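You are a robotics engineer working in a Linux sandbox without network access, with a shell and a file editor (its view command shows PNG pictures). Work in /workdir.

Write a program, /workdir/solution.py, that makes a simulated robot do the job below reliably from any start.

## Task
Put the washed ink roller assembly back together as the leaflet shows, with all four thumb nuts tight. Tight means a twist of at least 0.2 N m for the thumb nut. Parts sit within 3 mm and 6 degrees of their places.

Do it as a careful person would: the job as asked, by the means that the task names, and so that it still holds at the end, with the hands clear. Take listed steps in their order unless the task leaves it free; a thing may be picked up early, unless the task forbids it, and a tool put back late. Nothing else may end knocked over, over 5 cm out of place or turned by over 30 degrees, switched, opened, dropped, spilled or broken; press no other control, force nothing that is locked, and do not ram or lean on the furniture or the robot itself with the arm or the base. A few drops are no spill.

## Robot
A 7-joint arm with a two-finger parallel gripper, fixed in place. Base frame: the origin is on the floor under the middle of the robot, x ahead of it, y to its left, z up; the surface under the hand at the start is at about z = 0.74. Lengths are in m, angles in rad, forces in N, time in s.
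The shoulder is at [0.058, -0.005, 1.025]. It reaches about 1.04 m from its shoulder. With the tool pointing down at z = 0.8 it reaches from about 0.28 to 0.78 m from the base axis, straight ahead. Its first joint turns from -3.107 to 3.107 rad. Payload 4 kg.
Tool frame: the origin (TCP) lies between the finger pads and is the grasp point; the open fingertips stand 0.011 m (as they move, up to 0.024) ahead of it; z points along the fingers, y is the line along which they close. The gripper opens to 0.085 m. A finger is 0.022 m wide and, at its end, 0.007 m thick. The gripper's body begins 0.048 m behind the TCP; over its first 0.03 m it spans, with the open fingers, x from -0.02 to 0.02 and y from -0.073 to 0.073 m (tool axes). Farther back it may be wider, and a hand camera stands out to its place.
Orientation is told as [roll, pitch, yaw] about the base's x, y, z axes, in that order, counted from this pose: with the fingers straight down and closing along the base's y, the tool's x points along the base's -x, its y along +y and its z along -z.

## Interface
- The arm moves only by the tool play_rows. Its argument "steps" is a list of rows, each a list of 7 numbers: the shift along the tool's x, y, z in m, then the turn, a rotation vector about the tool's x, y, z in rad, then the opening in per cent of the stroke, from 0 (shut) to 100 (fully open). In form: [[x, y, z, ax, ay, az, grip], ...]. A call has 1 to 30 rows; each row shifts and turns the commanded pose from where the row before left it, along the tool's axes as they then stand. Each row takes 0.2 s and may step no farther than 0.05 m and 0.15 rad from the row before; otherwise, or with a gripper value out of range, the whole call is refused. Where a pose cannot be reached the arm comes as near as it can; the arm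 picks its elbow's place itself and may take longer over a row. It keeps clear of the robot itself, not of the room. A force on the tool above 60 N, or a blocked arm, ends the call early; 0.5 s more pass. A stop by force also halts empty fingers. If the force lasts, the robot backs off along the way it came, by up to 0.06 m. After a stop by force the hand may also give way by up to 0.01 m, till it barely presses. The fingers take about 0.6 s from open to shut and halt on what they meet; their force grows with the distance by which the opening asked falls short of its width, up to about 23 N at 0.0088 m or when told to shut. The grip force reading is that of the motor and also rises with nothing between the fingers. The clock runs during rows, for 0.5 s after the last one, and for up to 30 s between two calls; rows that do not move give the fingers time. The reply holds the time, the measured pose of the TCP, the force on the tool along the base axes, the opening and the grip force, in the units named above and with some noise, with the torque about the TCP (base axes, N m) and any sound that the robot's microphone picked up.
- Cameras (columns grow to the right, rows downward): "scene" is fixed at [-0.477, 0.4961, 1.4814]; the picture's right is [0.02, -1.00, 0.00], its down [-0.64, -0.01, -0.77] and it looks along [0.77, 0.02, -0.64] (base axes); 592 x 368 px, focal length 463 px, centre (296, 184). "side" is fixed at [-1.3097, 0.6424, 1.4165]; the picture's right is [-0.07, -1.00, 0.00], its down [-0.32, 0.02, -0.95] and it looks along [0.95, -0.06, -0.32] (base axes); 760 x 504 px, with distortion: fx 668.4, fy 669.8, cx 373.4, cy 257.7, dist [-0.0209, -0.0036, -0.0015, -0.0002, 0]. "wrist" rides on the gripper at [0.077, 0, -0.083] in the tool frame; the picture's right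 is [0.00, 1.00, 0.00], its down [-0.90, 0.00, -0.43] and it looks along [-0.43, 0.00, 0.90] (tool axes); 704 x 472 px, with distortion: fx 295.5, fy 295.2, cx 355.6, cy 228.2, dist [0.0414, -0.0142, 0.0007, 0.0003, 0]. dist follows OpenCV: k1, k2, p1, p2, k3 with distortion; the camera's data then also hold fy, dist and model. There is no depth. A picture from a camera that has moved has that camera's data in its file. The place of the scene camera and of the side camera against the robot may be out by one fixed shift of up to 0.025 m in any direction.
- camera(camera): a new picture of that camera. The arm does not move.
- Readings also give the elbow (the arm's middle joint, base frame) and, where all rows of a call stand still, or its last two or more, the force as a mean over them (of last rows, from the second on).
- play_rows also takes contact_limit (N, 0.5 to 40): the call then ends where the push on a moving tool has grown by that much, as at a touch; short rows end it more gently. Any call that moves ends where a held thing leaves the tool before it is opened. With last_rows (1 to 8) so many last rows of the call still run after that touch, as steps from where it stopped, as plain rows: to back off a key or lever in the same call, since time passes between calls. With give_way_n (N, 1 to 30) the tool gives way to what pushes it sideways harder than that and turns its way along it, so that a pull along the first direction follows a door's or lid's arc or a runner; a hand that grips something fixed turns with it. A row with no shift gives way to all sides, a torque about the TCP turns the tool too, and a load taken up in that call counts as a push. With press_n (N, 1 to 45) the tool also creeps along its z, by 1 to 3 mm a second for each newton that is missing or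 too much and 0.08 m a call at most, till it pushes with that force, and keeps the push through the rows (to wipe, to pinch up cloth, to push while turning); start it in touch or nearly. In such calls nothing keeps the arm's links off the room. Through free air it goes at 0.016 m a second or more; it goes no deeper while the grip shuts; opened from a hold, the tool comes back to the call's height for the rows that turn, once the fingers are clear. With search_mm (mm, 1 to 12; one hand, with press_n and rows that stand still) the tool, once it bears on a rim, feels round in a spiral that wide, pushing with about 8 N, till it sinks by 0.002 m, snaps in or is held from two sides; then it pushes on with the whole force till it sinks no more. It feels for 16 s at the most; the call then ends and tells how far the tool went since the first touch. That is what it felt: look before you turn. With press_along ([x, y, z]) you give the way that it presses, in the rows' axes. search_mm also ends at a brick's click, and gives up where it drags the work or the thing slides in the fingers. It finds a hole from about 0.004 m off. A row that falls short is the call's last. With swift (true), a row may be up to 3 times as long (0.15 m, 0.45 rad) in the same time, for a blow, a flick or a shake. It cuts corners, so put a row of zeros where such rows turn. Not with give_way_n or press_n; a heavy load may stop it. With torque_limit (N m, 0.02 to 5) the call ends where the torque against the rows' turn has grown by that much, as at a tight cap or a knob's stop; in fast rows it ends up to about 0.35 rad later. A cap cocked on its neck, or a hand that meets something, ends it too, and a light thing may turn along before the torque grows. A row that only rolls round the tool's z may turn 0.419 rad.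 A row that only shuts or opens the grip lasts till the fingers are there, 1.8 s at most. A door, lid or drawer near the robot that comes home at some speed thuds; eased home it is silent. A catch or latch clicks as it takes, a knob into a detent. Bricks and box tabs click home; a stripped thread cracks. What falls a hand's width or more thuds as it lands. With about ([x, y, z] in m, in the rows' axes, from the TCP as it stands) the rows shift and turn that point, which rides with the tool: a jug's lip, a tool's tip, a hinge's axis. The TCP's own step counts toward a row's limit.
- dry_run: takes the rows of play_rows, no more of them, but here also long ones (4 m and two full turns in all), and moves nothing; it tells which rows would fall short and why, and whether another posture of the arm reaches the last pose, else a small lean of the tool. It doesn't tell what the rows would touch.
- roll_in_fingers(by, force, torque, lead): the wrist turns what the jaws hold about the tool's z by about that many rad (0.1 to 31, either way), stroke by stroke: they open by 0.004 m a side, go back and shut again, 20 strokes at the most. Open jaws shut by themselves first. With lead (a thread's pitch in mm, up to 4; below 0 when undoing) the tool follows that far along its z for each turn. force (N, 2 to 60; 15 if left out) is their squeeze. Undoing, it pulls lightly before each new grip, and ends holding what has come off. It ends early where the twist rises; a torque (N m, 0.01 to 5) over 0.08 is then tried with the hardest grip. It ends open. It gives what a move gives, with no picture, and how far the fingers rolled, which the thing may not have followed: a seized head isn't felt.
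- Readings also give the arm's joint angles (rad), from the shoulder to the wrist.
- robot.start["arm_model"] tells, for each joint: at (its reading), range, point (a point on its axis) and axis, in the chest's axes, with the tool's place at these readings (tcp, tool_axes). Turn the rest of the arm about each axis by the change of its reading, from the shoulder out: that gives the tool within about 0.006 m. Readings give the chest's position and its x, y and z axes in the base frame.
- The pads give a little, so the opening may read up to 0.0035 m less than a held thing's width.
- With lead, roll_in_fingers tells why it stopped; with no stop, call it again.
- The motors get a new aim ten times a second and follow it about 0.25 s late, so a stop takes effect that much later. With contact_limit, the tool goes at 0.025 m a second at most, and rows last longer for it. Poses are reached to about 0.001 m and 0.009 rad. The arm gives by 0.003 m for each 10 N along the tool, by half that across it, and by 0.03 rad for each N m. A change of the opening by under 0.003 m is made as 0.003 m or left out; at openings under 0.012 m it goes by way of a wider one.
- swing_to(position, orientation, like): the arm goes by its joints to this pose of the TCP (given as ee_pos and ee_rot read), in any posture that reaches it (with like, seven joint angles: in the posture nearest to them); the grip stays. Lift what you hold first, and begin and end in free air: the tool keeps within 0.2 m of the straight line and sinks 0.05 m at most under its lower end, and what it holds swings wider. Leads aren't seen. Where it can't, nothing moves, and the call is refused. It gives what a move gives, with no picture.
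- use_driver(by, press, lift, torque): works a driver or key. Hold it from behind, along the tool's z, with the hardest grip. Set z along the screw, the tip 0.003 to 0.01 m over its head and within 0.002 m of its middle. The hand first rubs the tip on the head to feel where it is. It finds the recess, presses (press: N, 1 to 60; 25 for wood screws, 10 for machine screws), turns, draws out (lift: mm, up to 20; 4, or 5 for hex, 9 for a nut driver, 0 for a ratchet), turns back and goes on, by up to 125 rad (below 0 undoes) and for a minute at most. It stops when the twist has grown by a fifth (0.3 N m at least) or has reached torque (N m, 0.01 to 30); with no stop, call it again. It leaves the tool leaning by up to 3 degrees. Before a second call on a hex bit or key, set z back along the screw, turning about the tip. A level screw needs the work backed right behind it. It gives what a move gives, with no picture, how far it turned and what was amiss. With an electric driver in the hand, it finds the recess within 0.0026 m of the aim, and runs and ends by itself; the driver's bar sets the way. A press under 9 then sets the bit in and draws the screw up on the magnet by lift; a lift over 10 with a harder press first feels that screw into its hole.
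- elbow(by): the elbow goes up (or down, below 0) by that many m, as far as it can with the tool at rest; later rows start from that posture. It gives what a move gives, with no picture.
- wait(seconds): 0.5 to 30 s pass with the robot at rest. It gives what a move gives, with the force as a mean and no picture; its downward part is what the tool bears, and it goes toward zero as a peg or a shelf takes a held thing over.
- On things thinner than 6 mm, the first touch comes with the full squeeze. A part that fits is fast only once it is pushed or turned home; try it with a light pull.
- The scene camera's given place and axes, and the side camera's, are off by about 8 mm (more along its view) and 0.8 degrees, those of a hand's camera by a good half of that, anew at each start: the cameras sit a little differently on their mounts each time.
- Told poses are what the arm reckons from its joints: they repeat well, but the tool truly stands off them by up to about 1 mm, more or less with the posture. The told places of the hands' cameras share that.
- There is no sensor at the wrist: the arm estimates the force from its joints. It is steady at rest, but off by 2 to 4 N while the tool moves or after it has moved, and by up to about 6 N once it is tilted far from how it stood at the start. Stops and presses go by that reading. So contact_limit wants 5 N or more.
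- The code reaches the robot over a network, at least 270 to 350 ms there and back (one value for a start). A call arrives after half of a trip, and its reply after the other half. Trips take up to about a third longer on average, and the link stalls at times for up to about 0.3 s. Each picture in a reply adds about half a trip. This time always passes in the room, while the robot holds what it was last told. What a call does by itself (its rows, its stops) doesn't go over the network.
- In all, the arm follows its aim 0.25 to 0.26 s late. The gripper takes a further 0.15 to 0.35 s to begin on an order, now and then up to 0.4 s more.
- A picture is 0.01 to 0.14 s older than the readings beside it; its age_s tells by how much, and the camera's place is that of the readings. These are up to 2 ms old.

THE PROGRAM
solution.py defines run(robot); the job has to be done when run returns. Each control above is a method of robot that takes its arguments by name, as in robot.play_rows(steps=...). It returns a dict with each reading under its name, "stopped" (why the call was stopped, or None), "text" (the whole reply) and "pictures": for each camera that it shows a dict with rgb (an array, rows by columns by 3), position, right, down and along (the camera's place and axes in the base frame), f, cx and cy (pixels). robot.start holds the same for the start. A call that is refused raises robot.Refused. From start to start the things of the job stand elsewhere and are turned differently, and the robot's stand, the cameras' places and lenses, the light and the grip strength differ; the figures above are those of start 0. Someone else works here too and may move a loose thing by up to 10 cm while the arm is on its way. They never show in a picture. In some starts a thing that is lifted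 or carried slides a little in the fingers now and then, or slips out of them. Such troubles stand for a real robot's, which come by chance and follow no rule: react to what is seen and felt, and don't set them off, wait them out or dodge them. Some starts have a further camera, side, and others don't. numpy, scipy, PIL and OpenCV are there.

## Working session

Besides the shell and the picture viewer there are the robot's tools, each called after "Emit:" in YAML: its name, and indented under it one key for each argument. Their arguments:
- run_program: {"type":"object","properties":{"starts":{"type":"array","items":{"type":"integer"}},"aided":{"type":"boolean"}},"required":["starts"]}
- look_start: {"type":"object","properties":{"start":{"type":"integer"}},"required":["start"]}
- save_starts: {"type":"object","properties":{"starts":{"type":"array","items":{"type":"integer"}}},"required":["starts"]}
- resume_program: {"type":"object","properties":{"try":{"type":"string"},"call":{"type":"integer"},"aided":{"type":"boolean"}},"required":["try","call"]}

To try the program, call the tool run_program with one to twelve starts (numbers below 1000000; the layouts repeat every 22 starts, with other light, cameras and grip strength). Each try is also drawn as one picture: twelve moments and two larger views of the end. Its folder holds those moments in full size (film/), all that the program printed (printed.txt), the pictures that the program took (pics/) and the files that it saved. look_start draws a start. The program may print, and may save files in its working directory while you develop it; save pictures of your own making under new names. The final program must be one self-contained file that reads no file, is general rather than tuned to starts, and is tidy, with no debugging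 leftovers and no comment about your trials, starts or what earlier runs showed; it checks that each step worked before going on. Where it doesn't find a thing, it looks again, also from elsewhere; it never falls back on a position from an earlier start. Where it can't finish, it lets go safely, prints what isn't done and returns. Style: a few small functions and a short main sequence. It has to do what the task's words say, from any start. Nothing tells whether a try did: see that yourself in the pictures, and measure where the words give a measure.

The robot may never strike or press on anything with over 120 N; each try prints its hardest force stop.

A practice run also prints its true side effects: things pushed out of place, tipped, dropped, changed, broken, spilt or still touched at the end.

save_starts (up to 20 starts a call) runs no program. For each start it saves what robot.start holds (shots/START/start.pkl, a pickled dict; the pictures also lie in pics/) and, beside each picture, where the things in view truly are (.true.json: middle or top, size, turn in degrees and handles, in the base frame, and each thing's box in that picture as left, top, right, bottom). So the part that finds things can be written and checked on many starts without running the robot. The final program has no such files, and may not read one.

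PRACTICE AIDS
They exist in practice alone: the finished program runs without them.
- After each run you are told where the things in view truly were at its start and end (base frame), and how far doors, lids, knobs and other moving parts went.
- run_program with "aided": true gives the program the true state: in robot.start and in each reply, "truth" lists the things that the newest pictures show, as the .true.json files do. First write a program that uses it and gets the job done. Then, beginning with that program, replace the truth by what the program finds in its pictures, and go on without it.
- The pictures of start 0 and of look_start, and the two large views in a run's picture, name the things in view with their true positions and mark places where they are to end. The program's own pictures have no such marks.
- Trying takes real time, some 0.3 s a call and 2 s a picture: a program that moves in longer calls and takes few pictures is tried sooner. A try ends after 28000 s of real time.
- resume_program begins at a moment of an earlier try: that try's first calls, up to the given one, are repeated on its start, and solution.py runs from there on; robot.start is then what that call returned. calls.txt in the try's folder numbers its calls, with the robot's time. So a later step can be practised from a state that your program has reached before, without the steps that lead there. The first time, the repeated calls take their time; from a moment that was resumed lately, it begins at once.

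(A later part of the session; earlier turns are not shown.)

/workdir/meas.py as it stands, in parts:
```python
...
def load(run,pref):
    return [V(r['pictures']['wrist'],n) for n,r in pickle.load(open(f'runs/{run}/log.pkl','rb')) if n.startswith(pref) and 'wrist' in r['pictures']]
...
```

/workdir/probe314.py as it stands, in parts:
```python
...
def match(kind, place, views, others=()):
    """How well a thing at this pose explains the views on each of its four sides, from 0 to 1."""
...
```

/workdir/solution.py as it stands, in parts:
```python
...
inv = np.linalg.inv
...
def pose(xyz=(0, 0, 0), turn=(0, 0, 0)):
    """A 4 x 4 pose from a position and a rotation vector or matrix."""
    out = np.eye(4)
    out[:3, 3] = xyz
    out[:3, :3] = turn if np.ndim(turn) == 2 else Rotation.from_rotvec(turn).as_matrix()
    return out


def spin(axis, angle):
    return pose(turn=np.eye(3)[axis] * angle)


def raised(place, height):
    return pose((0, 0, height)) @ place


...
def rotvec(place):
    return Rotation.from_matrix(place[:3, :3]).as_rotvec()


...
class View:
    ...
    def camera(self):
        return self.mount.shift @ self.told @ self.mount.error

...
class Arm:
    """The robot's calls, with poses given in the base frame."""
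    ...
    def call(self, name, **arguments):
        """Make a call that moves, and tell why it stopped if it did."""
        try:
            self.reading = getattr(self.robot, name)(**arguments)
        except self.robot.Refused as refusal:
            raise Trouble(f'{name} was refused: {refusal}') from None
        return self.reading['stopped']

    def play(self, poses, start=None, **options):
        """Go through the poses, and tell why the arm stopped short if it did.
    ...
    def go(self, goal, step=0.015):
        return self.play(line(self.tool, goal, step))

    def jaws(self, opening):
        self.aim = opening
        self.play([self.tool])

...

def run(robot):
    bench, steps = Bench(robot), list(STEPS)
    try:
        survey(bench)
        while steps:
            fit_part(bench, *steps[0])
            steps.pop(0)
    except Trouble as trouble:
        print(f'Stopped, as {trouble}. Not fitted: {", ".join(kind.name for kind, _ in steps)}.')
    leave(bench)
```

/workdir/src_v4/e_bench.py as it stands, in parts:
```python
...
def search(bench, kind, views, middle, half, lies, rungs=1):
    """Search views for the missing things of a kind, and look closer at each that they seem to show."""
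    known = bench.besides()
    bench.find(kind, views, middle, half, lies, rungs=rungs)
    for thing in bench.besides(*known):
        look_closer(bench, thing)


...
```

```bash
cd /workdir && cp final_v10.py solution.py && cmp solution.py runs/030_start314/solution.py && echo restored; cut -c1-420 runs/031_start314/printed.txt
```

```text
restored
start [0.5169, 0.0612, 0.8553] [0.003, -0.002, -1.602] 0.0361 [0.53, 0.04, 0.09]
[{'name': 'thumb nut', 'centre': [0.684, 0.444, 0.747], 'size': [0.026, 0.026, 0.014], 'yaw': -91.0, 'tilt': 0, 'foot_top_z': [0.74, 0.754]}, {'name': 'thumb nut', 'centre': [0.483, 0.43, 0.747], 'size': [0.026, 0.026, 0.014], 'yaw': -79.0, 'tilt': 0, 'foot_top_z': [0.74, 0.754]}, {'name': 'thumb nut', 'centre': [0.517, 0.062, 0.834], 'size': [0.026, 0.026, 0.014], 'yaw': 141.0, 'tilt': 0, 'foot_top_z': [0.827, 0.841
nut [0.517 0.062 0.834] off [ 1.00e-04  8.00e-04 -2.13e-02]
0 idle 0.090 top4-idle 0.223 ptp 1.50 [0.12, 0.15, 0.25, 0.22, 0.13, 0.08, -0.15, -0.04, 0.34, 0.04, 0.35, 0.13, -0.01, -0.04, -0.08, 0.31, 0.14, 0.11, 0.11] [24.9, 24.0, 24.4, 25.3, 25.5, 25.5, 25.3, 24.4, 24.0, 24.9, 25.5, 25.5, 25.5, 25.3, 24.0, 24.4, 25.3, 25.5, 25.5]
[{'name': 'thumb nut', 'centre': [0.517, 0.062, 0.834], 'size': [0.026, 0.026, 0.014], 'yaw': 140.0, 'tilt': 0, 'foot_top_z': [0.827, 0.841]}]
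1 idle 0.190 top4-idle 0.022 ptp 2.00 [0.04, -0.08, 0.22, 0.1, 0.19, 0.08, 0.09, 0.04, 0.23, 0.07, 0.17, 0.12, 0.08, -0.11, -0.16, 0.21, 0.14, 0.17, 0.03] [25.3, 24.0, 24.4, 25.3, 25.5, 25.5, 25.3, 24.9, 23.5, 24.9, 25.3, 25.5, 25.5, 25.3, 24.4, 24.0, 25.3, 25.5, 25.5]
2 idle -0.130 top4-idle 0.458 ptp 1.50 [-0.03, -0.05, 0.38, 0.17, 0.12, 0.13, 0.09, 0.05, 0.04, 0.35, 0.25, 0.31, 0.09, 0.03, -0.2, 0.27, 0.25, 0.27, 0.15] [25.3, 24.4, 24.0, 25.3, 25.5, 25.5, 25.5, 24.9, 24.0, 24.4, 25.3, 25.5, 25.5, 25.3, 24.4, 24.0, 24.9, 25.5, 25.5]
3 idle -0.140 top4-idle 0.400 ptp 1.50 [-0.09, -0.1, 0.31, 0.26, 0.23, 0.11, 0.13, -0.11, -0.17, 0.13, 0.24, 0.11, 0.07, 0.15, -0.08, 0.08, 0.22, 0.01, 0.08] [25.3, 24.4, 24.0, 24.9, 25.5, 25.5, 25.5, 24.9, 24.0, 24.4, 25.3, 25.5, 25.5, 25.3, 24.9, 24.0, 24.9, 25.5, 25.5]
[{'name': 'thumb nut', 'centre': [0.517, 0.062, 0.834], 'size': [0.026, 0.026, 0.014], 'yaw': 136.0, 'tilt': 0, 'foot_top_z': [0.827, 0.841]}]
4 idle -0.010 top4-idle 0.343 ptp 1.50 [-0.06, -0.13, 0.13, 0.3, 0.25, 0.12, 0.03, -0.16, -0.12, 0.37, 0.07, -0.05, 0.1, 0.15, -0.11, 0.09, 0.41, 0.21, 0.16] [25.3, 24.9, 24.0, 24.9, 25.5, 25.5, 25.5, 25.3, 24.4, 24.4, 25.3, 25.5, 25.5, 25.5, 24.9, 24.0, 24.9, 25.3, 25.5]
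5 idle -0.200 top4-idle 0.432 ptp 1.50 [0.1, 0.07, 0.24, 0.17, 0.23, 0.15, 0.15, 0.04, -0.17, 0.2, 0.05, 0.03, 0.06, 0.0, 0.09, -0.08, 0.1, 0.26, 0.17] [25.5, 24.9, 24.0, 24.9, 25.3, 25.5, 25.5, 25.3, 24.4, 24.0, 25.3, 25.5, 25.5, 25.5, 24.9, 24.0, 24.4, 25.3, 25.5]
6 idle 0.100 top4-idle 0.210 ptp 1.50 [0.08, 0.0, 0.13, 0.26, 0.15, 0.04, 0.1, -0.11, -0.25, 0.41, 0.25, 0.29, 0.04, 0.08, -0.01, -0.04, 0.11, 0.28, 0.19] [25.5, 24.9, 24.0, 24.4, 25.3, 25.5, 25.5, 25.3, 24.4, 24.0, 24.9, 25.5, 25.5, 25.5, 24.9, 24.0, 24.4, 25.3, 25.5]
[{'name': 'thumb nut', 'centre': [0.517, 0.062, 0.834], 'size': [0.026, 0.026, 0.014], 'yaw': 133.0, 'tilt': 0, 'foot_top_z': [0.827, 0.841]}]
7 idle -0.080 top4-idle 0.370 ptp 1.50 [0.09, -0.22, 0.01, 0.3, 0.09, 0.19, 0.15, 0.06, -0.11, 0.14, 0.38, 0.22, 0.26, 0.05, 0.06, -0.11, 0.11, 0.15, 0.12] [25.5, 24.9, 24.0, 24.4, 25.3, 25.5, 25.5, 25.3, 24.9, 24.0, 24.9, 25.5, 25.5, 25.5, 25.3, 24.0, 24.4, 25.3, 25.5]
8 idle -0.010 top4-idle 0.307 ptp 2.00 [0.11, -0.01, -0.13, 0.23, 0.39, 0.05, -0.01, 0.15, -0.11, 0.01, 0.19, 0.18, 0.05, -0.07, 0.03, -0.12, 0.12, 0.26, 0.31] [25.5, 25.3, 24.0, 24.4, 25.3, 25.5, 25.5, 25.5, 24.9, 23.5, 24.9, 25.3, 25.5, 25.5, 25.3, 24.4, 24.4, 25.3, 25.5]
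9 idle -0.190 top4-idle 0.477 ptp 1.50 [0.05, -0.17, 0.14, 0.27, 0.35, 0.04, 0.1, 0.1, -0.1, -0.02, 0.16, -0.01, 0.11, 0.12, 0.11, -0.09, 0.33, 0.2, 0.09] [25.5, 25.3, 24.4, 24.4, 25.3, 25.5, 25.5, 25.5, 24.9, 24.0, 24.9, 25.3, 25.5, 25.5, 25.3, 24.4, 24.0, 24.9, 25.5]
[{'name': 'thumb nut', 'centre': [0.517, 0.062, 0.834], 'size': [0.026, 0.026, 0.014], 'yaw': 131.0, 'tilt': 0, 'foot_top_z': [0.827, 0.841]}]
10 idle -0.100 top4-idle 0.402 ptp 1.50 [-0.05, 0.01, -0.15, 0.4, 0.24, 0.24, 0.0, 0.11, -0.14, 0.09, 0.05, 0.26, 0.3, 0.03, 0.1, -0.06, 0.14, 0.22, 0.25] [25.5, 25.3, 24.4, 24.0, 25.3, 25.5, 25.5, 25.5, 24.9, 24.0, 24.4, 25.3, 25.5, 25.5, 25.3, 24.4, 24.0, 24.9, 25.5]
11 idle -0.090 top4-idle 0.448 ptp 1.50 [0.06, -0.05, 0.03, 0.18, 0.3, 0.33, 0.32, -0.05, 0.06, 0.0, 0.31, 0.47, 0.02, 0.06, 0.12, -0.11, -0.01, 0.3, 0.13] [25.5, 25.3, 24.4, 24.0, 24.9, 25.5, 25.5, 25.5, 24.9, 24.0, 24.4, 25.3, 25.5, 25.5, 25.3, 24.4, 24.0, 24.9, 25.5]
12 idle -0.050 top4-idle 0.330 ptp 1.50 [0.13, -0.04, -0.03, 0.2, 0.37, 0.17, 0.13, 0.03, -0.02, -0.06, 0.24, 0.2, 0.12, -0.2, 0.12, -0.05, 0.16, 0.31, 0.11] [25.5, 25.3, 24.4, 24.0, 24.9, 25.5, 25.5, 25.5, 25.3, 24.0, 24.4, 25.3, 25.5, 25.5, 25.3, 24.9, 24.0, 24.9, 25.5]
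[{'name': 'thumb nut', 'centre': [0.517, 0.062, 0.834], 'size': [0.026, 0.026, 0.014], 'yaw': 129.0, 'tilt': 0, 'foot_top_z': [0.827, 0.841]}]
13 idle -0.020 top4-idle 0.247 ptp 2.00 [0.22, 0.23, 0.02, 0.24, 0.2, 0.04, 0.07, 0.01, -0.08, -0.11, 0.22, 0.12, 0.05, 0.04, 0.11, -0.03, 0.22, 0.2, 0.13] [25.5, 25.3, 24.9, 24.0, 24.9, 25.5, 25.5, 25.5, 25.3, 24.0, 24.4, 25.3, 25.5, 25.5, 25.5, 24.9, 23.5, 24.9, 25.3]
14 idle 0.110 top4-idle 0.140 ptp 2.00 [0.05, 0.01, -0.01, 0.24, 0.19, 0.08, 0.11, -0.06, 0.03, -0.04, 0.2, 0.11, 0.15, 0.06, 0.06, 0.05, 0.09, 0.26, 0.3] [25.5, 25.3, 24.9, 23.5, 24.9, 25.5, 25.5, 25.5, 25.3, 24.4, 24.4, 25.3, 25.5, 25.5, 25.5, 24.9, 24.0, 24.9, 25.3]
```

```bash
cd /workdir && cat t45.py; python t45.py 029 | head -60; grep -n "trace\|DEBUG" src 2>/dev/null | head; ls src* | head -30; ls runs/029_start300
```

```text
import sys,re,glob,ast,numpy as np
for d in sorted(glob.glob('runs/%s_*'%sys.argv[1])):
    L=open(d+'/trace.txt').read().split('== tighten')[1:]
    out=[]
    for seg in L:
        tw=re.findall(r'# twists (\[.*?\]) ptp ([\d.]+)',seg)
        idle=[float(m) for m in re.findall(r'Mz (-?[\d.]+) op 3[5-7]\.',seg.split('# checked')[0])]
        if tw: out.append('%.2f/%d'%(np.sort(ast.literal_eval(tw[-1][0]))[-4:].mean()-np.median(idle),len(tw)))
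    print(d[5:],out)
029_start300 ['0.33/1', '0.31/1', '0.30/1', '0.31/1']
029_start301 ['0.66/1', '0.59/1', '0.55/1', '0.50/1']
029_start302 ['0.55/1', '0.60/1', '0.59/1', '0.52/1']
029_start303 ['0.48/1', '0.61/1', '0.47/1', '0.56/1']
029_start304 ['0.30/1', '0.39/1', '0.35/1', '0.36/1']
029_start305 ['0.43/1', '0.42/1', '0.46/1', '0.49/1']
029_start306 ['0.45/1', '0.39/1', '0.43/1', '0.40/1']
029_start307 ['0.57/1', '0.54/1', '0.62/1', '0.59/1']
029_start308 ['0.28/1', '0.31/1', '0.32/5', '0.32/1']
029_start309 ['0.51/1', '0.53/1', '0.55/1', '0.55/1']
029_start310 ['0.48/1', '0.52/1', '0.41/1', '0.48/1']
029_start311 ['0.42/1', '0.37/1', '0.42/1', '0.35/1']
src:
a_geometry.py
b_kinds.py
c_vision.py
d_motion.py
e_bench.py
f_plan.py
g_job.py

src_v1:
a_geometry.py
b_kinds.py
c_vision.py
d_motion.py
e_bench.py
f_plan.py
g_job.py

src_v10:
a_geometry.py
b_kinds.py
c_vision.py
d_motion.py
e_bench.py
f_plan.py
g_job.py

src_v2:
a_geometry.py
b_kinds.py
calls.txt
film
film.png
pics
printed.txt
rec.pkl
solution.py
trace.txt
```

```bash
cd /workdir && python - <<'E'
import re,ast,numpy as np
T=[];O=[];I=[]
for l in open('runs/031_start314/printed.txt'):
    m=re.match(r'(\d+) idle (\S+) .*?(\[.*?\]) (\[.*\])',l)
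    if m: I.append(float(m[2]));T.append(ast.literal_eval(m[3]));O.append(ast.literal_eval(m[4]))
T=np.array(T);O=np.array(O);I=np.array(I)
print('idle mean %.3f sd %.3f'%(I.mean(),I.std(ddof=1)))
# phase picked by the opening alone, never by the twist
from collections import defaultdict
G=defaultdict(list)
for t,o in zip(T,O):
    for k in range(1,len(t)):
        G[('up' if o[k]>o[k-1] else 'down' if o[k]<o[k-1] else 'flat',o[k])].append(t[k])
for k in sorted(G): print(k,len(G[k]),'%.3f +- %.3f'%(np.mean(G[k]),np.std(G[k])/len(G[k])**.5))
E
```

```text
idle mean -0.035 sd 0.116
('down', np.float64(23.5)) 4 0.175 +- 0.048
('down', np.float64(24.0)) 37 0.110 +- 0.026
('down', np.float64(24.4)) 17 -0.089 +- 0.021
('down', np.float64(24.9)) 21 -0.040 +- 0.018
('down', np.float64(25.3)) 26 0.010 +- 0.020
('flat', np.float64(24.4)) 4 0.240 +- 0.046
('flat', np.float64(25.5)) 51 0.076 +- 0.011
('up', np.float64(24.4)) 15 0.213 +- 0.023
('up', np.float64(24.9)) 22 0.239 +- 0.019
('up', np.float64(25.3)) 30 0.197 +- 0.018
('up', np.float64(25.5)) 43 0.152 +- 0.015
```

```bash
cd /workdir && python - <<'E'
src=open('final_v10.py').read()
head=src[:src.index('def run(robot):')]
probe='''
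def run(robot):
    arm = Arm(robot)
    tool0 = arm.tool
    centre = tool0[:3, 3].copy()
    def yaw():
        tr = robot.camera(camera='wrist').get('truth', [])
        tr = tr['things'] if isinstance(tr, dict) else tr
        return [(t['name'][:5], t['yaw']) for t in tr if t['name'] == 'roller frame' or 'nut' in t['name'] and np.linalg.norm(np.array(t['centre'])[:2] - centre[:2]) < 0.03]
    def stroke(step, n):
        return [pose(centre) @ spin(2, -step * k) @ pose(-centre) @ tool0 for k in range(n)]
    def turned():
        return round(float(rotvec(inv(tool0) @ arm.tool)[2]), 2)
    arm.aim = 0.036
    print('yaw', yaw())
    tools = stroke(0.12, 20)
    for lim in (0.05, 0.1):
        st = arm.play(tools[1:], tools[0], torque_limit=lim)
        print('free', lim, st, turned())
        arm.go(tool0)
    for lim in (0.2, 0.25, 0.3, 0.35, 0.4, 0.5):
        arm.jaws(0)
        g = arm.reading['gripper_force']
        st = arm.play(tools[1:], tools[0], torque_limit=lim)
        print('lim', lim, st, turned(), arm.reading['moment'][2], 'grip', g, arm.reading['gripper_force'])
        arm.jaws(0.036); arm.go(tool0)
    print('yaw', yaw())
    for rep in range(3):
        arm.jaws(0)
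        st = arm.call('play_rows', steps=[[0, 0, 0, 0, 0, 0.4, 0]] * 6)
        arm.jaws(0.036); arm.go(tool0)
        print('fast', st, yaw())
    for tq in (0.2, 0.3):
        arm.call('roll_in_fingers', by=2.0, force=60, torque=tq)
        print('roll', tq, arm.reading['text'][:900])
        arm.jaws(0.036); arm.go(tool0)
        print('yaw', yaw())
    arm.go(raised(arm.tool, 0.08))
'''
open('probe314b.py','w').write(head+probe)
E
cp probe314b.py solution.py
```

```text
(no output)
```

Emit:
resume_program:
  try: "030_start314"
  call: 441
  aided: true

```text
start 314: the program ran to its end; ended at 1299 s after 54 calls; force stops 0; side effects: none; picture: runs/032_start314/film.png
truly, at the start (base frame, m): roller frame middle [0.598, 0.019, 0.789], turned -170.0 degrees; drip pan middle [0.411, 0.045, 0.748], turned -43.0 degrees; bronze bearing middle [0.562, 0.202, 0.758], turned 160.0 degrees; bronze bearing middle [0.44, 0.142, 0.758], turned 115.0 degrees; nylon bearing middle [0.64, 0.25, 0.758], turned 29.0 degrees; nylon bearing middle [0.827, 0.271, 0.758], turned 79.0 degrees; bronze bearing middle [0.456, 0.285, 0.758], turned 97.0 degrees; bronze bearing middle [0.602, 0.394, 0.758], turned 42.0 degrees; rubber roller middle [0.491, -0.245, 0.769], turned -90.0 degrees; copper roller middle [0.566, -0.245, 0.769], turned -90.0 degrees; rubber roller middle [0.416, -0.245, 0.769], turned -90.0 degrees; keeper bar middle [0.555, 0.329, 0.745], turned -79.0 degrees; keeper bar middle [0.454, 0.522, 0.745], turned 78.0 degrees; thumb nut middle [0.684, 0.444, 0.747], turned -91.0 degrees; thumb nut middle [0.483, 0.43, 0.747], turned -79.0 degrees; thumb nut middle [0.561, -0.388, 0.747], turned 127.0 degrees
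truly, at the end (base frame, m): roller frame middle [0.598, 0.019, 0.789], turned -170.0 degrees; drip pan middle [0.598, 0.02, 0.762], turned 9.0 degrees; bronze bearing middle [0.532, -0.022, 0.799], turned 10.0 degrees; bronze bearing middle [0.522, 0.035, 0.799], turned 10.0 degrees; nylon bearing middle [0.527, 0.006, 0.799], turned 10.0 degrees; nylon bearing middle [0.669, 0.031, 0.799], turned 10.0 degrees; bronze bearing middle [0.674, 0.003, 0.799], turned 10.0 degrees; bronze bearing middle [0.664, 0.06, 0.799], turned 10.0 degrees; rubber roller middle [0.603, -0.01, 0.792], turned 10.0 degrees; copper roller middle [0.598, 0.018, 0.81], turned 10.0 degrees; rubber roller middle [0.594, 0.047, 0.792], turned 10.0 degrees; keeper bar middle [0.527, 0.008, 0.822], turned -170.0 degrees; keeper bar middle [0.669, 0.031, 0.822], turned 10.0 degrees; thumb nut middle [0.684, 0.444, 0.747], turned -91.0 degrees; thumb nut middle [0.483, 0.43, 0.747], turned -79.0 degrees; thumb nut middle [0.517, 0.062, 0.834], turned 137.0 degrees
yaw [('rolle', -170.0), ('thumb', 141.0)]
free 0.05 None 2.28
free 0.1 stopped in row 3: the torque grew by the amount asked; the commanded pose is now the measured one 0.09
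lim 0.2 stopped in row 5: the torque grew by the amount asked; the commanded pose is now the measured one 0.33 -0.05 grip 20.6 20.4
lim 0.25 stopped in row 4: the torque grew by the amount asked; the commanded pose is now the measured one 0.29 0.25 grip 21.0 20.9
lim 0.3 None 2.28 -0.05 grip 20.0 20.4
lim 0.35 stopped in row 5: the torque grew by the amount asked; the commanded pose is now the measured one 0.53 0.13 grip 20.8 20.9
lim 0.4 None 2.28 0.22 grip 21.2 21.2
lim 0.5 None 2.28 0.05 grip 21.1 21.2
yaw [('rolle', -170.0), ('thumb', 139.0)]
fast None [('rolle', -170.0), ('thumb', 139.0)]
fast None [('rolle', -170.0), ('thumb', 139.0)]
fast None [('rolle', -170.0), ('thumb', 138.0)]
roll 0.2 clock: 1268.5
ee_pos: [0.5168, 0.0612, 0.8556]
ee_rot: [0.005, -0.003, -1.925]
wrist_force: [-0.2, -3.6, 1.1]
mean force: [-0.18, -3.35, 1.01]
moment: [0.53, 0.09, 0.12]
opening: 0.0392
gripper_force: 0.0
joint angles: [0.778, 0.785, 1.065, 1.766, -0.777, 1.072, 1.778]
elbow: [0.281, 0.2061, 1.3181]
chest position: [-0.0, 0.0, 1.0247]
chest axes: [[1.0, 0.0, 0.0], [0.0, 1.0, 0.0], [0.0, 0.0, 1.0]]
fingers rolled: 0.192
strokes: 2
stopped: the twist at the wrist rose to the torque asked for
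yaw [('rolle', -170.0), ('thumb', 138.0)]
roll 0.3 clock: 1289.8
ee_pos: [0.5167, 0.0621, 0.8561]
ee_rot: [-0.005, 0.0, 2.699]
wrist_force: [-0.4, -3.0, -0.9]
mean force: [-0.47, -3.34, -1.19]
moment: [0.62, 0.0, -0.06]
opening: 0.0387
gripper_force: 0.0
joint angles: [0.623, 0.668, 0.77, 1.759, -0.567, 0.946, -0.063]
elbow: [0.2789, 0.1492, 1.3521]
chest position: [-0.0, 0.0, 1.0247]
chest axes: [[1.0, 0.0, 0.0], [0.0, 1.0, 0.0], [0.0, 0.0, 1.0]]
fingers rolled: 2.007
strokes: 3
yaw [('rolle', -170.0), ('thumb', 137.0)]
```

```bash
cd /workdir && cp final_v10.py solution.py; cut -c1-1000 runs/032_start314/printed.txt
```

```text
yaw [('rolle', -170.0), ('thumb', 141.0)]
free 0.05 None 2.28
free 0.1 stopped in row 3: the torque grew by the amount asked; the commanded pose is now the measured one 0.09
lim 0.2 stopped in row 5: the torque grew by the amount asked; the commanded pose is now the measured one 0.33 -0.05 grip 20.6 20.4
lim 0.25 stopped in row 4: the torque grew by the amount asked; the commanded pose is now the measured one 0.29 0.25 grip 21.0 20.9
lim 0.3 None 2.28 -0.05 grip 20.0 20.4
lim 0.35 stopped in row 5: the torque grew by the amount asked; the commanded pose is now the measured one 0.53 0.13 grip 20.8 20.9
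lim 0.4 None 2.28 0.22 grip 21.2 21.2
lim 0.5 None 2.28 0.05 grip 21.1 21.2
yaw [('rolle', -170.0), ('thumb', 139.0)]
fast None [('rolle', -170.0), ('thumb', 139.0)]
fast None [('rolle', -170.0), ('thumb', 139.0)]
fast None [('rolle', -170.0), ('thumb', 138.0)]
roll 0.2 clock: 1268.5
ee_pos: [0.5168, 0.0612, 0.8556]
ee_rot: [0.005, -0.003, -1.925]
wrist_force: [-0.2, -3.6, 1.1]
mean force: [-0.18, -3.35, 1.01]
moment: [0.53, 0.09, 0.12]
opening: 0.0392
gripper_force: 0.0
joint angles: [0.778, 0.785, 1.065, 1.766, -0.777, 1.072, 1.778]
elbow: [0.281, 0.2061, 1.3181]
chest position: [-0.0, 0.0, 1.0247]
chest axes: [[1.0, 0.0, 0.0], [0.0, 1.0, 0.0], [0.0, 0.0, 1.0]]
fingers rolled: 0.192
strokes: 2
stopped: the twist at the wrist rose to the torque asked for
yaw [('rolle', -170.0), ('thumb', 138.0)]
roll 0.3 clock: 1289.8
ee_pos: [0.5167, 0.0621, 0.8561]
ee_rot: [-0.005, 0.0, 2.699]
wrist_force: [-0.4, -3.0, -0.9]
mean force: [-0.47, -3.34, -1.19]
moment: [0.62, 0.0, -0.06]
opening: 0.0387
gripper_force: 0.0
joint angles: [0.623, 0.668, 0.77, 1.759, -0.567, 0.946, -0.063]
elbow: [0.2789, 0.1492, 1.3521]
chest position: [-0.0, 0.0, 1.0247]
chest axes: [[1.0, 0.0, 0.0], [0.0, 1.0, 0.0], [0.0, 0.0, 1.0]]
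fingers rolled: 2.007
strokes: 3
yaw [('rolle', -170.0), ('thumb', 137.0)]
```

```bash
cd /workdir && grep -n -B24 -m1 "# twists" runs/029_start308/trace.txt | cut -c1-220; ls runs/*/trace.txt | cut -d/ -f2 | cut -d_ -f1 | uniq -c | tail -8; grep -l "# twists" runs/*/trace.txt | cut -d/ -f2 | cut -d_ -f1 | uniq -c; grep -n "^NUT\|^BAR_TOP\|^THREAD" -A3 solution.py | head -30; grep -n "def nut_shape" -A14 solution.py
```

```text
472-285 play_rows 19  t770 [0.2882 0.4457 0.8546] F [1.6, -3.9, -0.3] Mz 0.12 op 25.7 q3,7 -0.20 -1.02 elb 1.36  
473-286 play_rows 1  t772 [0.2877 0.4464 0.8551] F [1.4, -1.5, -0.2] Mz -0.12 op 35.7 q3,7 -0.20 -1.02 elb 1.36  ['mean force: [1.57, -2.52, -1.23]']
474-287 play_rows 19  t777 [0.2879 0.4465 0.8555] F [1.1, -1.2, 0.0] Mz 0.03 op 35.7 q3,7 -0.79 0.86 elb 1.32  
475-288 play_rows 1  t778 [0.2881 0.4461 0.8551] F [1.2, -2.1, 1.2] Mz 0.01 op 25.7 q3,7 -0.79 0.86 elb 1.32  ['mean force: [1.18, -1.36, 0.31]']
476-289 play_rows 1  t779 [0.2885 0.4459 0.8551] F [1.4, -1.0, -0.1] Mz 0.1 op 25.1 q3,7 -0.76 0.77 elb 1.32  
477-290 play_rows 1  t780 [0.2884 0.4462 0.8551] F [0.4, -0.7, 0.5] Mz 0.01 op 24.8 q3,7 -0.73 0.66 elb 1.33  
478-291 play_rows 1  t782 [0.2885 0.446  0.8551] F [1.3, -0.7, 0.4] Mz 0.2 op 23.6 q3,7 -0.70 0.57 elb 1.33  
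479-292 play_rows 1  t783 [0.2883 0.4465 0.8549] F [1.4, -0.7, -0.4] Mz 0.23 op 24.8 q3,7 -0.67 0.47 elb 1.33  
480-293 play_rows 1  t784 [0.2886 0.4462 0.8548] F [0.9, -0.1, -0.1] Mz 0.23 op 25.1 q3,7 -0.66 0.36 elb 1.33  
481-294 play_rows 1  t785 [0.2886 0.4458 0.8548] F [0.2, -0.6, -1.6] Mz 0.15 op 25.7 q3,7 -0.63 0.26 elb 1.33  
482-295 play_rows 1  t786 [0.2887 0.4466 0.8547] F [0.9, -2.2, -0.7] Mz 0.03 op 25.7 q3,7 -0.60 0.16 elb 1.34  
483-296 play_rows 1  t787 [0.2888 0.4468 0.8546] F [0.7, -1.5, -1.4] Mz 0.08 op 25.1 q3,7 -0.56 0.06 elb 1.34  
484-297 play_rows 1  t788 [0.2889 0.4465 0.8546] F [3.0, -1.0, 0.4] Mz -0.09 op 24.5 q3,7 -0.53 -0.04 elb 1.34  
485-298 play_rows 1  t789 [0.2888 0.4464 0.8546] F [3.8, -0.6, 1.1] Mz 0.35 op 23.9 q3,7 -0.50 -0.13 elb 1.34  
486-299 play_rows 1  t790 [0.2889 0.4464 0.8546] F [4.2, 0.7, -0.1] Mz 0.24 op 25.1 q3,7 -0.47 -0.24 elb 1.35  
487-300 play_rows 1  t792 [0.2886 0.4461 0.8547] F [2.9, -0.2, 0.5] Mz 0.16 op 25.7 q3,7 -0.43 -0.34 elb 1.35  
488-301 play_rows 1  t792 [0.2887 0.4463 0.8547] F [3.0, 0.0, 0.5] Mz 0.14 op 25.7 q3,7 -0.40 -0.44 elb 1.35  
489-302 play_rows 1  t794 [0.2888 0.4462 0.8548] F [1.7, -1.6, -0.4] Mz -0.03 op 25.7 q3,7 -0.37 -0.53 elb 1.35  
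490-303 play_rows 1  t795 [0.2887 0.4461 0.8548] F [3.2, 1.0, -2.0] Mz -0.08 op 24.8 q3,7 -0.33 -0.64 elb 1.35  
491-304 play_rows 1  t796 [0.2888 0.4461 0.8547] F [3.5, -1.7, -0.8] Mz 0.03 op 23.9 q3,7 -0.30 -0.73 elb 1.35  
492-305 play_rows 1  t797 [0.2887 0.446  0.8547] F [3.5, -3.0, -0.8] Mz 0.17 op 24.5 q3,7 -0.27 -0.82 elb 1.35  
493-306 play_rows 1  t798 [0.2891 0.4462 0.8547] F [3.8, -2.2, 0.2] Mz 0.14 op 25.1 q3,7 -0.24 -0.93 elb 1.35  
494-307 play_rows 1  t799 [0.2881 0.4457 0.8548] F [1.7, -3.1, 0.1] Mz 0.03 op 25.7 q3,7 -0.20 -1.03 elb 1.36  
495-308 play_rows 1  t801 [0.2881 0.4462 0.855 ] F [0.6, -0.5, 1.0] Mz -0.11 op 35.7 q3,7 -0.20 -1.03 elb 1.36  ['mean force: [1.0, -1.87, -0.01]']
496:   # twists [0.1, 0.01, 0.2, 0.23, 0.23, 0.15, 0.03, 0.08, -0.09, 0.35, 0.24, 0.16, 0.14, -0.03, -0.08, 0.03, 0.17, 0.14, 0.03] ptp 2.1
     12 020
     10 021
      2 022
      4 023
     12 024
     12 027
     12 028
     12 029
      5 017
      1 018
      3 019
     12 020
     11 024
     11 027
     12 028
     12 029
372:NUT = Kind('thumb nut', nut_shape(), Shape([prism(circle(13, corners=12), 0, 14)], 6), 'brass', 1.5, 4,
373-           turns=((0, 30), (0, -30), *END_OVER_END), tilts=range(0, 360, 20), depth=10, pitch=33, entry=5.5)
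374-KINDS = (FRAME, LEAFLET, RACK, RUBBER, COPPER, PAN, BAR, BRONZE, NYLON, NUT)
375-ROLLERS = (RUBBER, COPPER)
--
377:NUT_TRAVEL, THREAD_LEAD = 6, 1      # how far a nut runs down its stud, in all and in one turn, mm
378-
379-
380-def usual_lie(kind):
242:def nut_shape():
243-    return Shape([prism(circle(13.5), 5, 14), prism(circle(8, corners=16), 0, 5)], 3, hole(3.3, 0, 14))
244-
245-
246-def rack_shape():
247-    return Shape([box(-84, 84, -110, 110, 0, 6)] + [box(67 * i, 77 * i, -110, 110, 6, 31) for i in SIDES], 5)
248-
249-
250-def leaflet_shape():
251-    """A sheet that leans back by 30 degrees, with its printed rules and, counting thrice, its dark panel."""
252-    up, across, face = np.array([0.5, 0, 0.866]), np.array([0, 1.0, 0]), np.array([-0.866, 0, 0.5])
253-    level = [(s, -202, 202) for s in (11.5, 100, 188, 276)] + [(s, -147, -55) for s in (14, 83)] * 3
254-    rising = [(y, 11.5, 276) for y in (-202, 0, 202)] + [(y, 14, 83) for y in (-147, -55)] * 3
255-    rules = [((s * up + a * across) * MM, (s * up + b * across) * MM, up, face) for s, a, b in level]
256-    rules += [((a * up + y * across) * MM, (b * up + y * across) * MM, across, face) for y, a, b in rising]
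```

```bash
cd /workdir && cat > t48.py <<'E'
import re,glob,ast,numpy as np,pickle
rows=[]
for d in sorted(glob.glob('runs/02[04789]_*')):
    try: L=open(d+'/trace.txt').read().split('\n')
    except: continue
    up=[];al=[];idle=[]
    intight=False
    for i,l in enumerate(L):
        if '== tighten' in l: intight=True
        elif l.startswith('==') or ' == ' in l: intight=False
        m=re.search(r'Mz (-?[\d.]+) op (3[5-7])\.',l)
        if intight and m: idle.append(float(m[1]))
        if '# twists' in l:
            n=len(ast.literal_eval(re.search(r'(\[.*?\])',l)[1]))
            if n<7: continue
            R=[re.search(r'Mz (-?[\d.]+) op ([\d.]+)',x) for x in L[i-n-2:i-1]]
            if not all(R): continue
            t=np.array([float(r[1]) for r in R]);o=np.array([float(r[2]) for r in R])
            if np.ptp(o)<0.9: continue
            lo,hi=o.min(),o.max()
            al+=list(t[1:])
            up+=[t[k] for k in range(1,len(t)) if o[k]>o[k-1] and o[k]<hi-0.1]
    if len(up)>5: rows.append((np.mean(up)-np.mean(idle),np.std(up)/len(up)**.5,np.mean(al)-np.mean(idle),np.mean(idle),len(up),d[5:]))
for r in sorted(rows): print('rise %.3f +-%.3f  mean %.3f idle %.3f n %d %s'%r)
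E
python t48.py; python - <<'E'
import pickle
r=pickle.load(open('/workdir/runs/029_start308/rec.pkl','rb'))
print(type(r),len(r)); x=r[300] if isinstance(r,list) else list(r.items())[0]; print(str(x)[:600])
E
```

```text
rise 0.201 +-0.019  mean 0.084 idle -0.195 n 31 027_start228
rise 0.229 +-0.013  mean 0.094 idle -0.052 n 36 029_start308
rise 0.241 +-0.026  mean 0.141 idle 0.042 n 18 027_start212
rise 0.243 +-0.033  mean 0.177 idle 0.137 n 16 020_start108
rise 0.258 +-0.016  mean 0.119 idle 0.006 n 21 024_start120
rise 0.263 +-0.024  mean 0.150 idle -0.036 n 18 028_start230
rise 0.273 +-0.014  mean 0.143 idle 0.117 n 18 028_start232
rise 0.284 +-0.016  mean 0.130 idle -0.007 n 22 028_start236
rise 0.286 +-0.022  mean 0.123 idle 0.167 n 16 028_start238
rise 0.289 +-0.014  mean 0.132 idle 0.069 n 17 029_start300
rise 0.289 +-0.025  mean 0.155 idle -0.157 n 18 029_start304
rise 0.312 +-0.026  mean 0.153 idle -0.040 n 16 020_start110
rise 0.326 +-0.014  mean 0.160 idle 0.079 n 18 020_start111
rise 0.327 +-0.024  mean 0.160 idle -0.016 n 19 029_start311
rise 0.341 +-0.021  mean 0.177 idle -0.067 n 18 027_start221
rise 0.351 +-0.026  mean 0.164 idle -0.053 n 18 028_start234
rise 0.352 +-0.022  mean 0.154 idle -0.140 n 18 028_start203
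rise 0.352 +-0.025  mean 0.154 idle -0.022 n 19 020_start102
rise 0.355 +-0.029  mean 0.153 idle 0.071 n 19 024_start118
rise 0.368 +-0.030  mean 0.181 idle -0.091 n 19 028_start220
rise 0.372 +-0.019  mean 0.149 idle 0.054 n 17 020_start109
rise 0.372 +-0.019  mean 0.194 idle -0.048 n 18 024_start115
rise 0.373 +-0.016  mean 0.160 idle -0.098 n 19 028_start215
rise 0.377 +-0.019  mean 0.210 idle 0.060 n 20 027_start233
rise 0.382 +-0.018  mean 0.159 idle -0.047 n 19 029_start306
rise 0.383 +-0.030  mean 0.180 idle 0.069 n 18 020_start107
rise 0.390 +-0.027  mean 0.184 idle -0.107 n 14 027_start215
rise 0.399 +-0.030  mean 0.184 idle -0.069 n 17 024_start121
rise 0.399 +-0.029  mean 0.196 idle 0.003 n 18 027_start214
rise 0.405 +-0.027  mean 0.214 idle -0.040 n 18 027_start229
rise 0.410 +-0.022  mean 0.218 idle 0.056 n 18 024_start113
rise 0.414 +-0.023  mean 0.215 idle 0.001 n 20 024_start119
rise 0.416 +-0.019  mean 0.206 idle -0.018 n 17 020_start104
rise 0.419 +-0.020  mean 0.244 idle 0.112 n 19 028_start205
rise 0.426 +-0.026  mean 0.244 idle -0.085 n 20 027_start117
rise 0.428 +-0.023  mean 0.206 idle -0.032 n 18 029_start305
rise 0.433 +-0.019  mean 0.197 idle 0.032 n 18 029_start310
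rise 0.441 +-0.021  mean 0.253 idle 0.028 n 17 020_start106
rise 0.444 +-0.037  mean 0.243 idle -0.029 n 18 027_start231
rise 0.448 +-0.025  mean 0.221 idle 0.004 n 19 028_start223
rise 0.448 +-0.021  mean 0.240 idle 0.047 n 18 028_start207
rise 0.456 +-0.030  mean 0.220 idle 0.046 n 19 024_start131
rise 0.457 +-0.025  mean 0.194 idle 0.102 n 16 020_start103
rise 0.475 +-0.018  mean 0.256 idle 0.042 n 19 020_start101
rise 0.480 +-0.027  mean 0.249 idle -0.062 n 20 029_start309
rise 0.482 +-0.036  mean 0.223 idle 0.151 n 12 027_start217
rise 0.491 +-0.023  mean 0.229 idle -0.132 n 17 024_start114
rise 0.495 +-0.019  mean 0.233 idle 0.122 n 20 024_start116
rise 0.497 +-0.022  mean 0.230 idle 0.037 n 17 029_start303
rise 0.501 +-0.024  mean 0.235 idle -0.067 n 19 027_start225
rise 0.501 +-0.034  mean 0.277 idle 0.029 n 19 024_start112
rise 0.504 +-0.029  mean 0.246 idle 0.104 n 17 029_start302
rise 0.509 +-0.034  mean 0.242 idle 0.173 n 18 028_start217
rise 0.510 +-0.025  mean 0.242 idle -0.029 n 13 020_start100
rise 0.531 +-0.029  mean 0.272 idle -0.039 n 19 029_start301
rise 0.541 +-0.029  mean 0.294 idle 0.032 n 19 024_start130
rise 0.544 +-0.018  mean 0.276 idle 0.044 n 19 020_start105
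rise 0.545 +-0.020  mean 0.288 idle 0.027 n 20 029_start307
<class 'dict'> 9
('start', {'stopped': None, 'text': 'clock: 0.0\nee_pos: [0.4288, 0.1659, 1.0732]\nee_rot: [0.0, 0.0, 0.0]\nwrist_force: [0.0, 0.0, 0.0]\nmoment: [0.0, 0.0, 0.0]\nopening: 0.0853\ngripper_force: 0.1\njoint angles: [0.002, 0.272, -0.555, 1.496, 0.145, 1.414, 2.578]\nelbow: [0.1699, -0.006, 1.431]\nchest position: [0.0001, 0.0001, 1.0249]\nchest axes: [[1.0, 0.0002, 0.0], [-0.0002, 1.0, 0.0], [0.0, 0.0, 1.0]]', 'clock': 0.0, 'ee_pos': [0.4288, 0.1659, 1.0732], 'ee_rot': [0.0, 0.0, 0.0], 'wrist_force': [0.0, 0.0, 0.0], 'moment': [0.0, 0.0, 0.0], 'opening': 0.0853, 'gripper_force': 0.1, 'joint ang
```

```bash
cd /workdir && cmp solution.py final_v10.py && cmp solution.py runs/030_start323/solution.py && python -m py_compile solution.py && echo "solution.py is the version tried in run 030"; grep -nE "open\(|truth|imwrite|pickle" solution.py
```

```text
solution.py is the version tried in run 030
```

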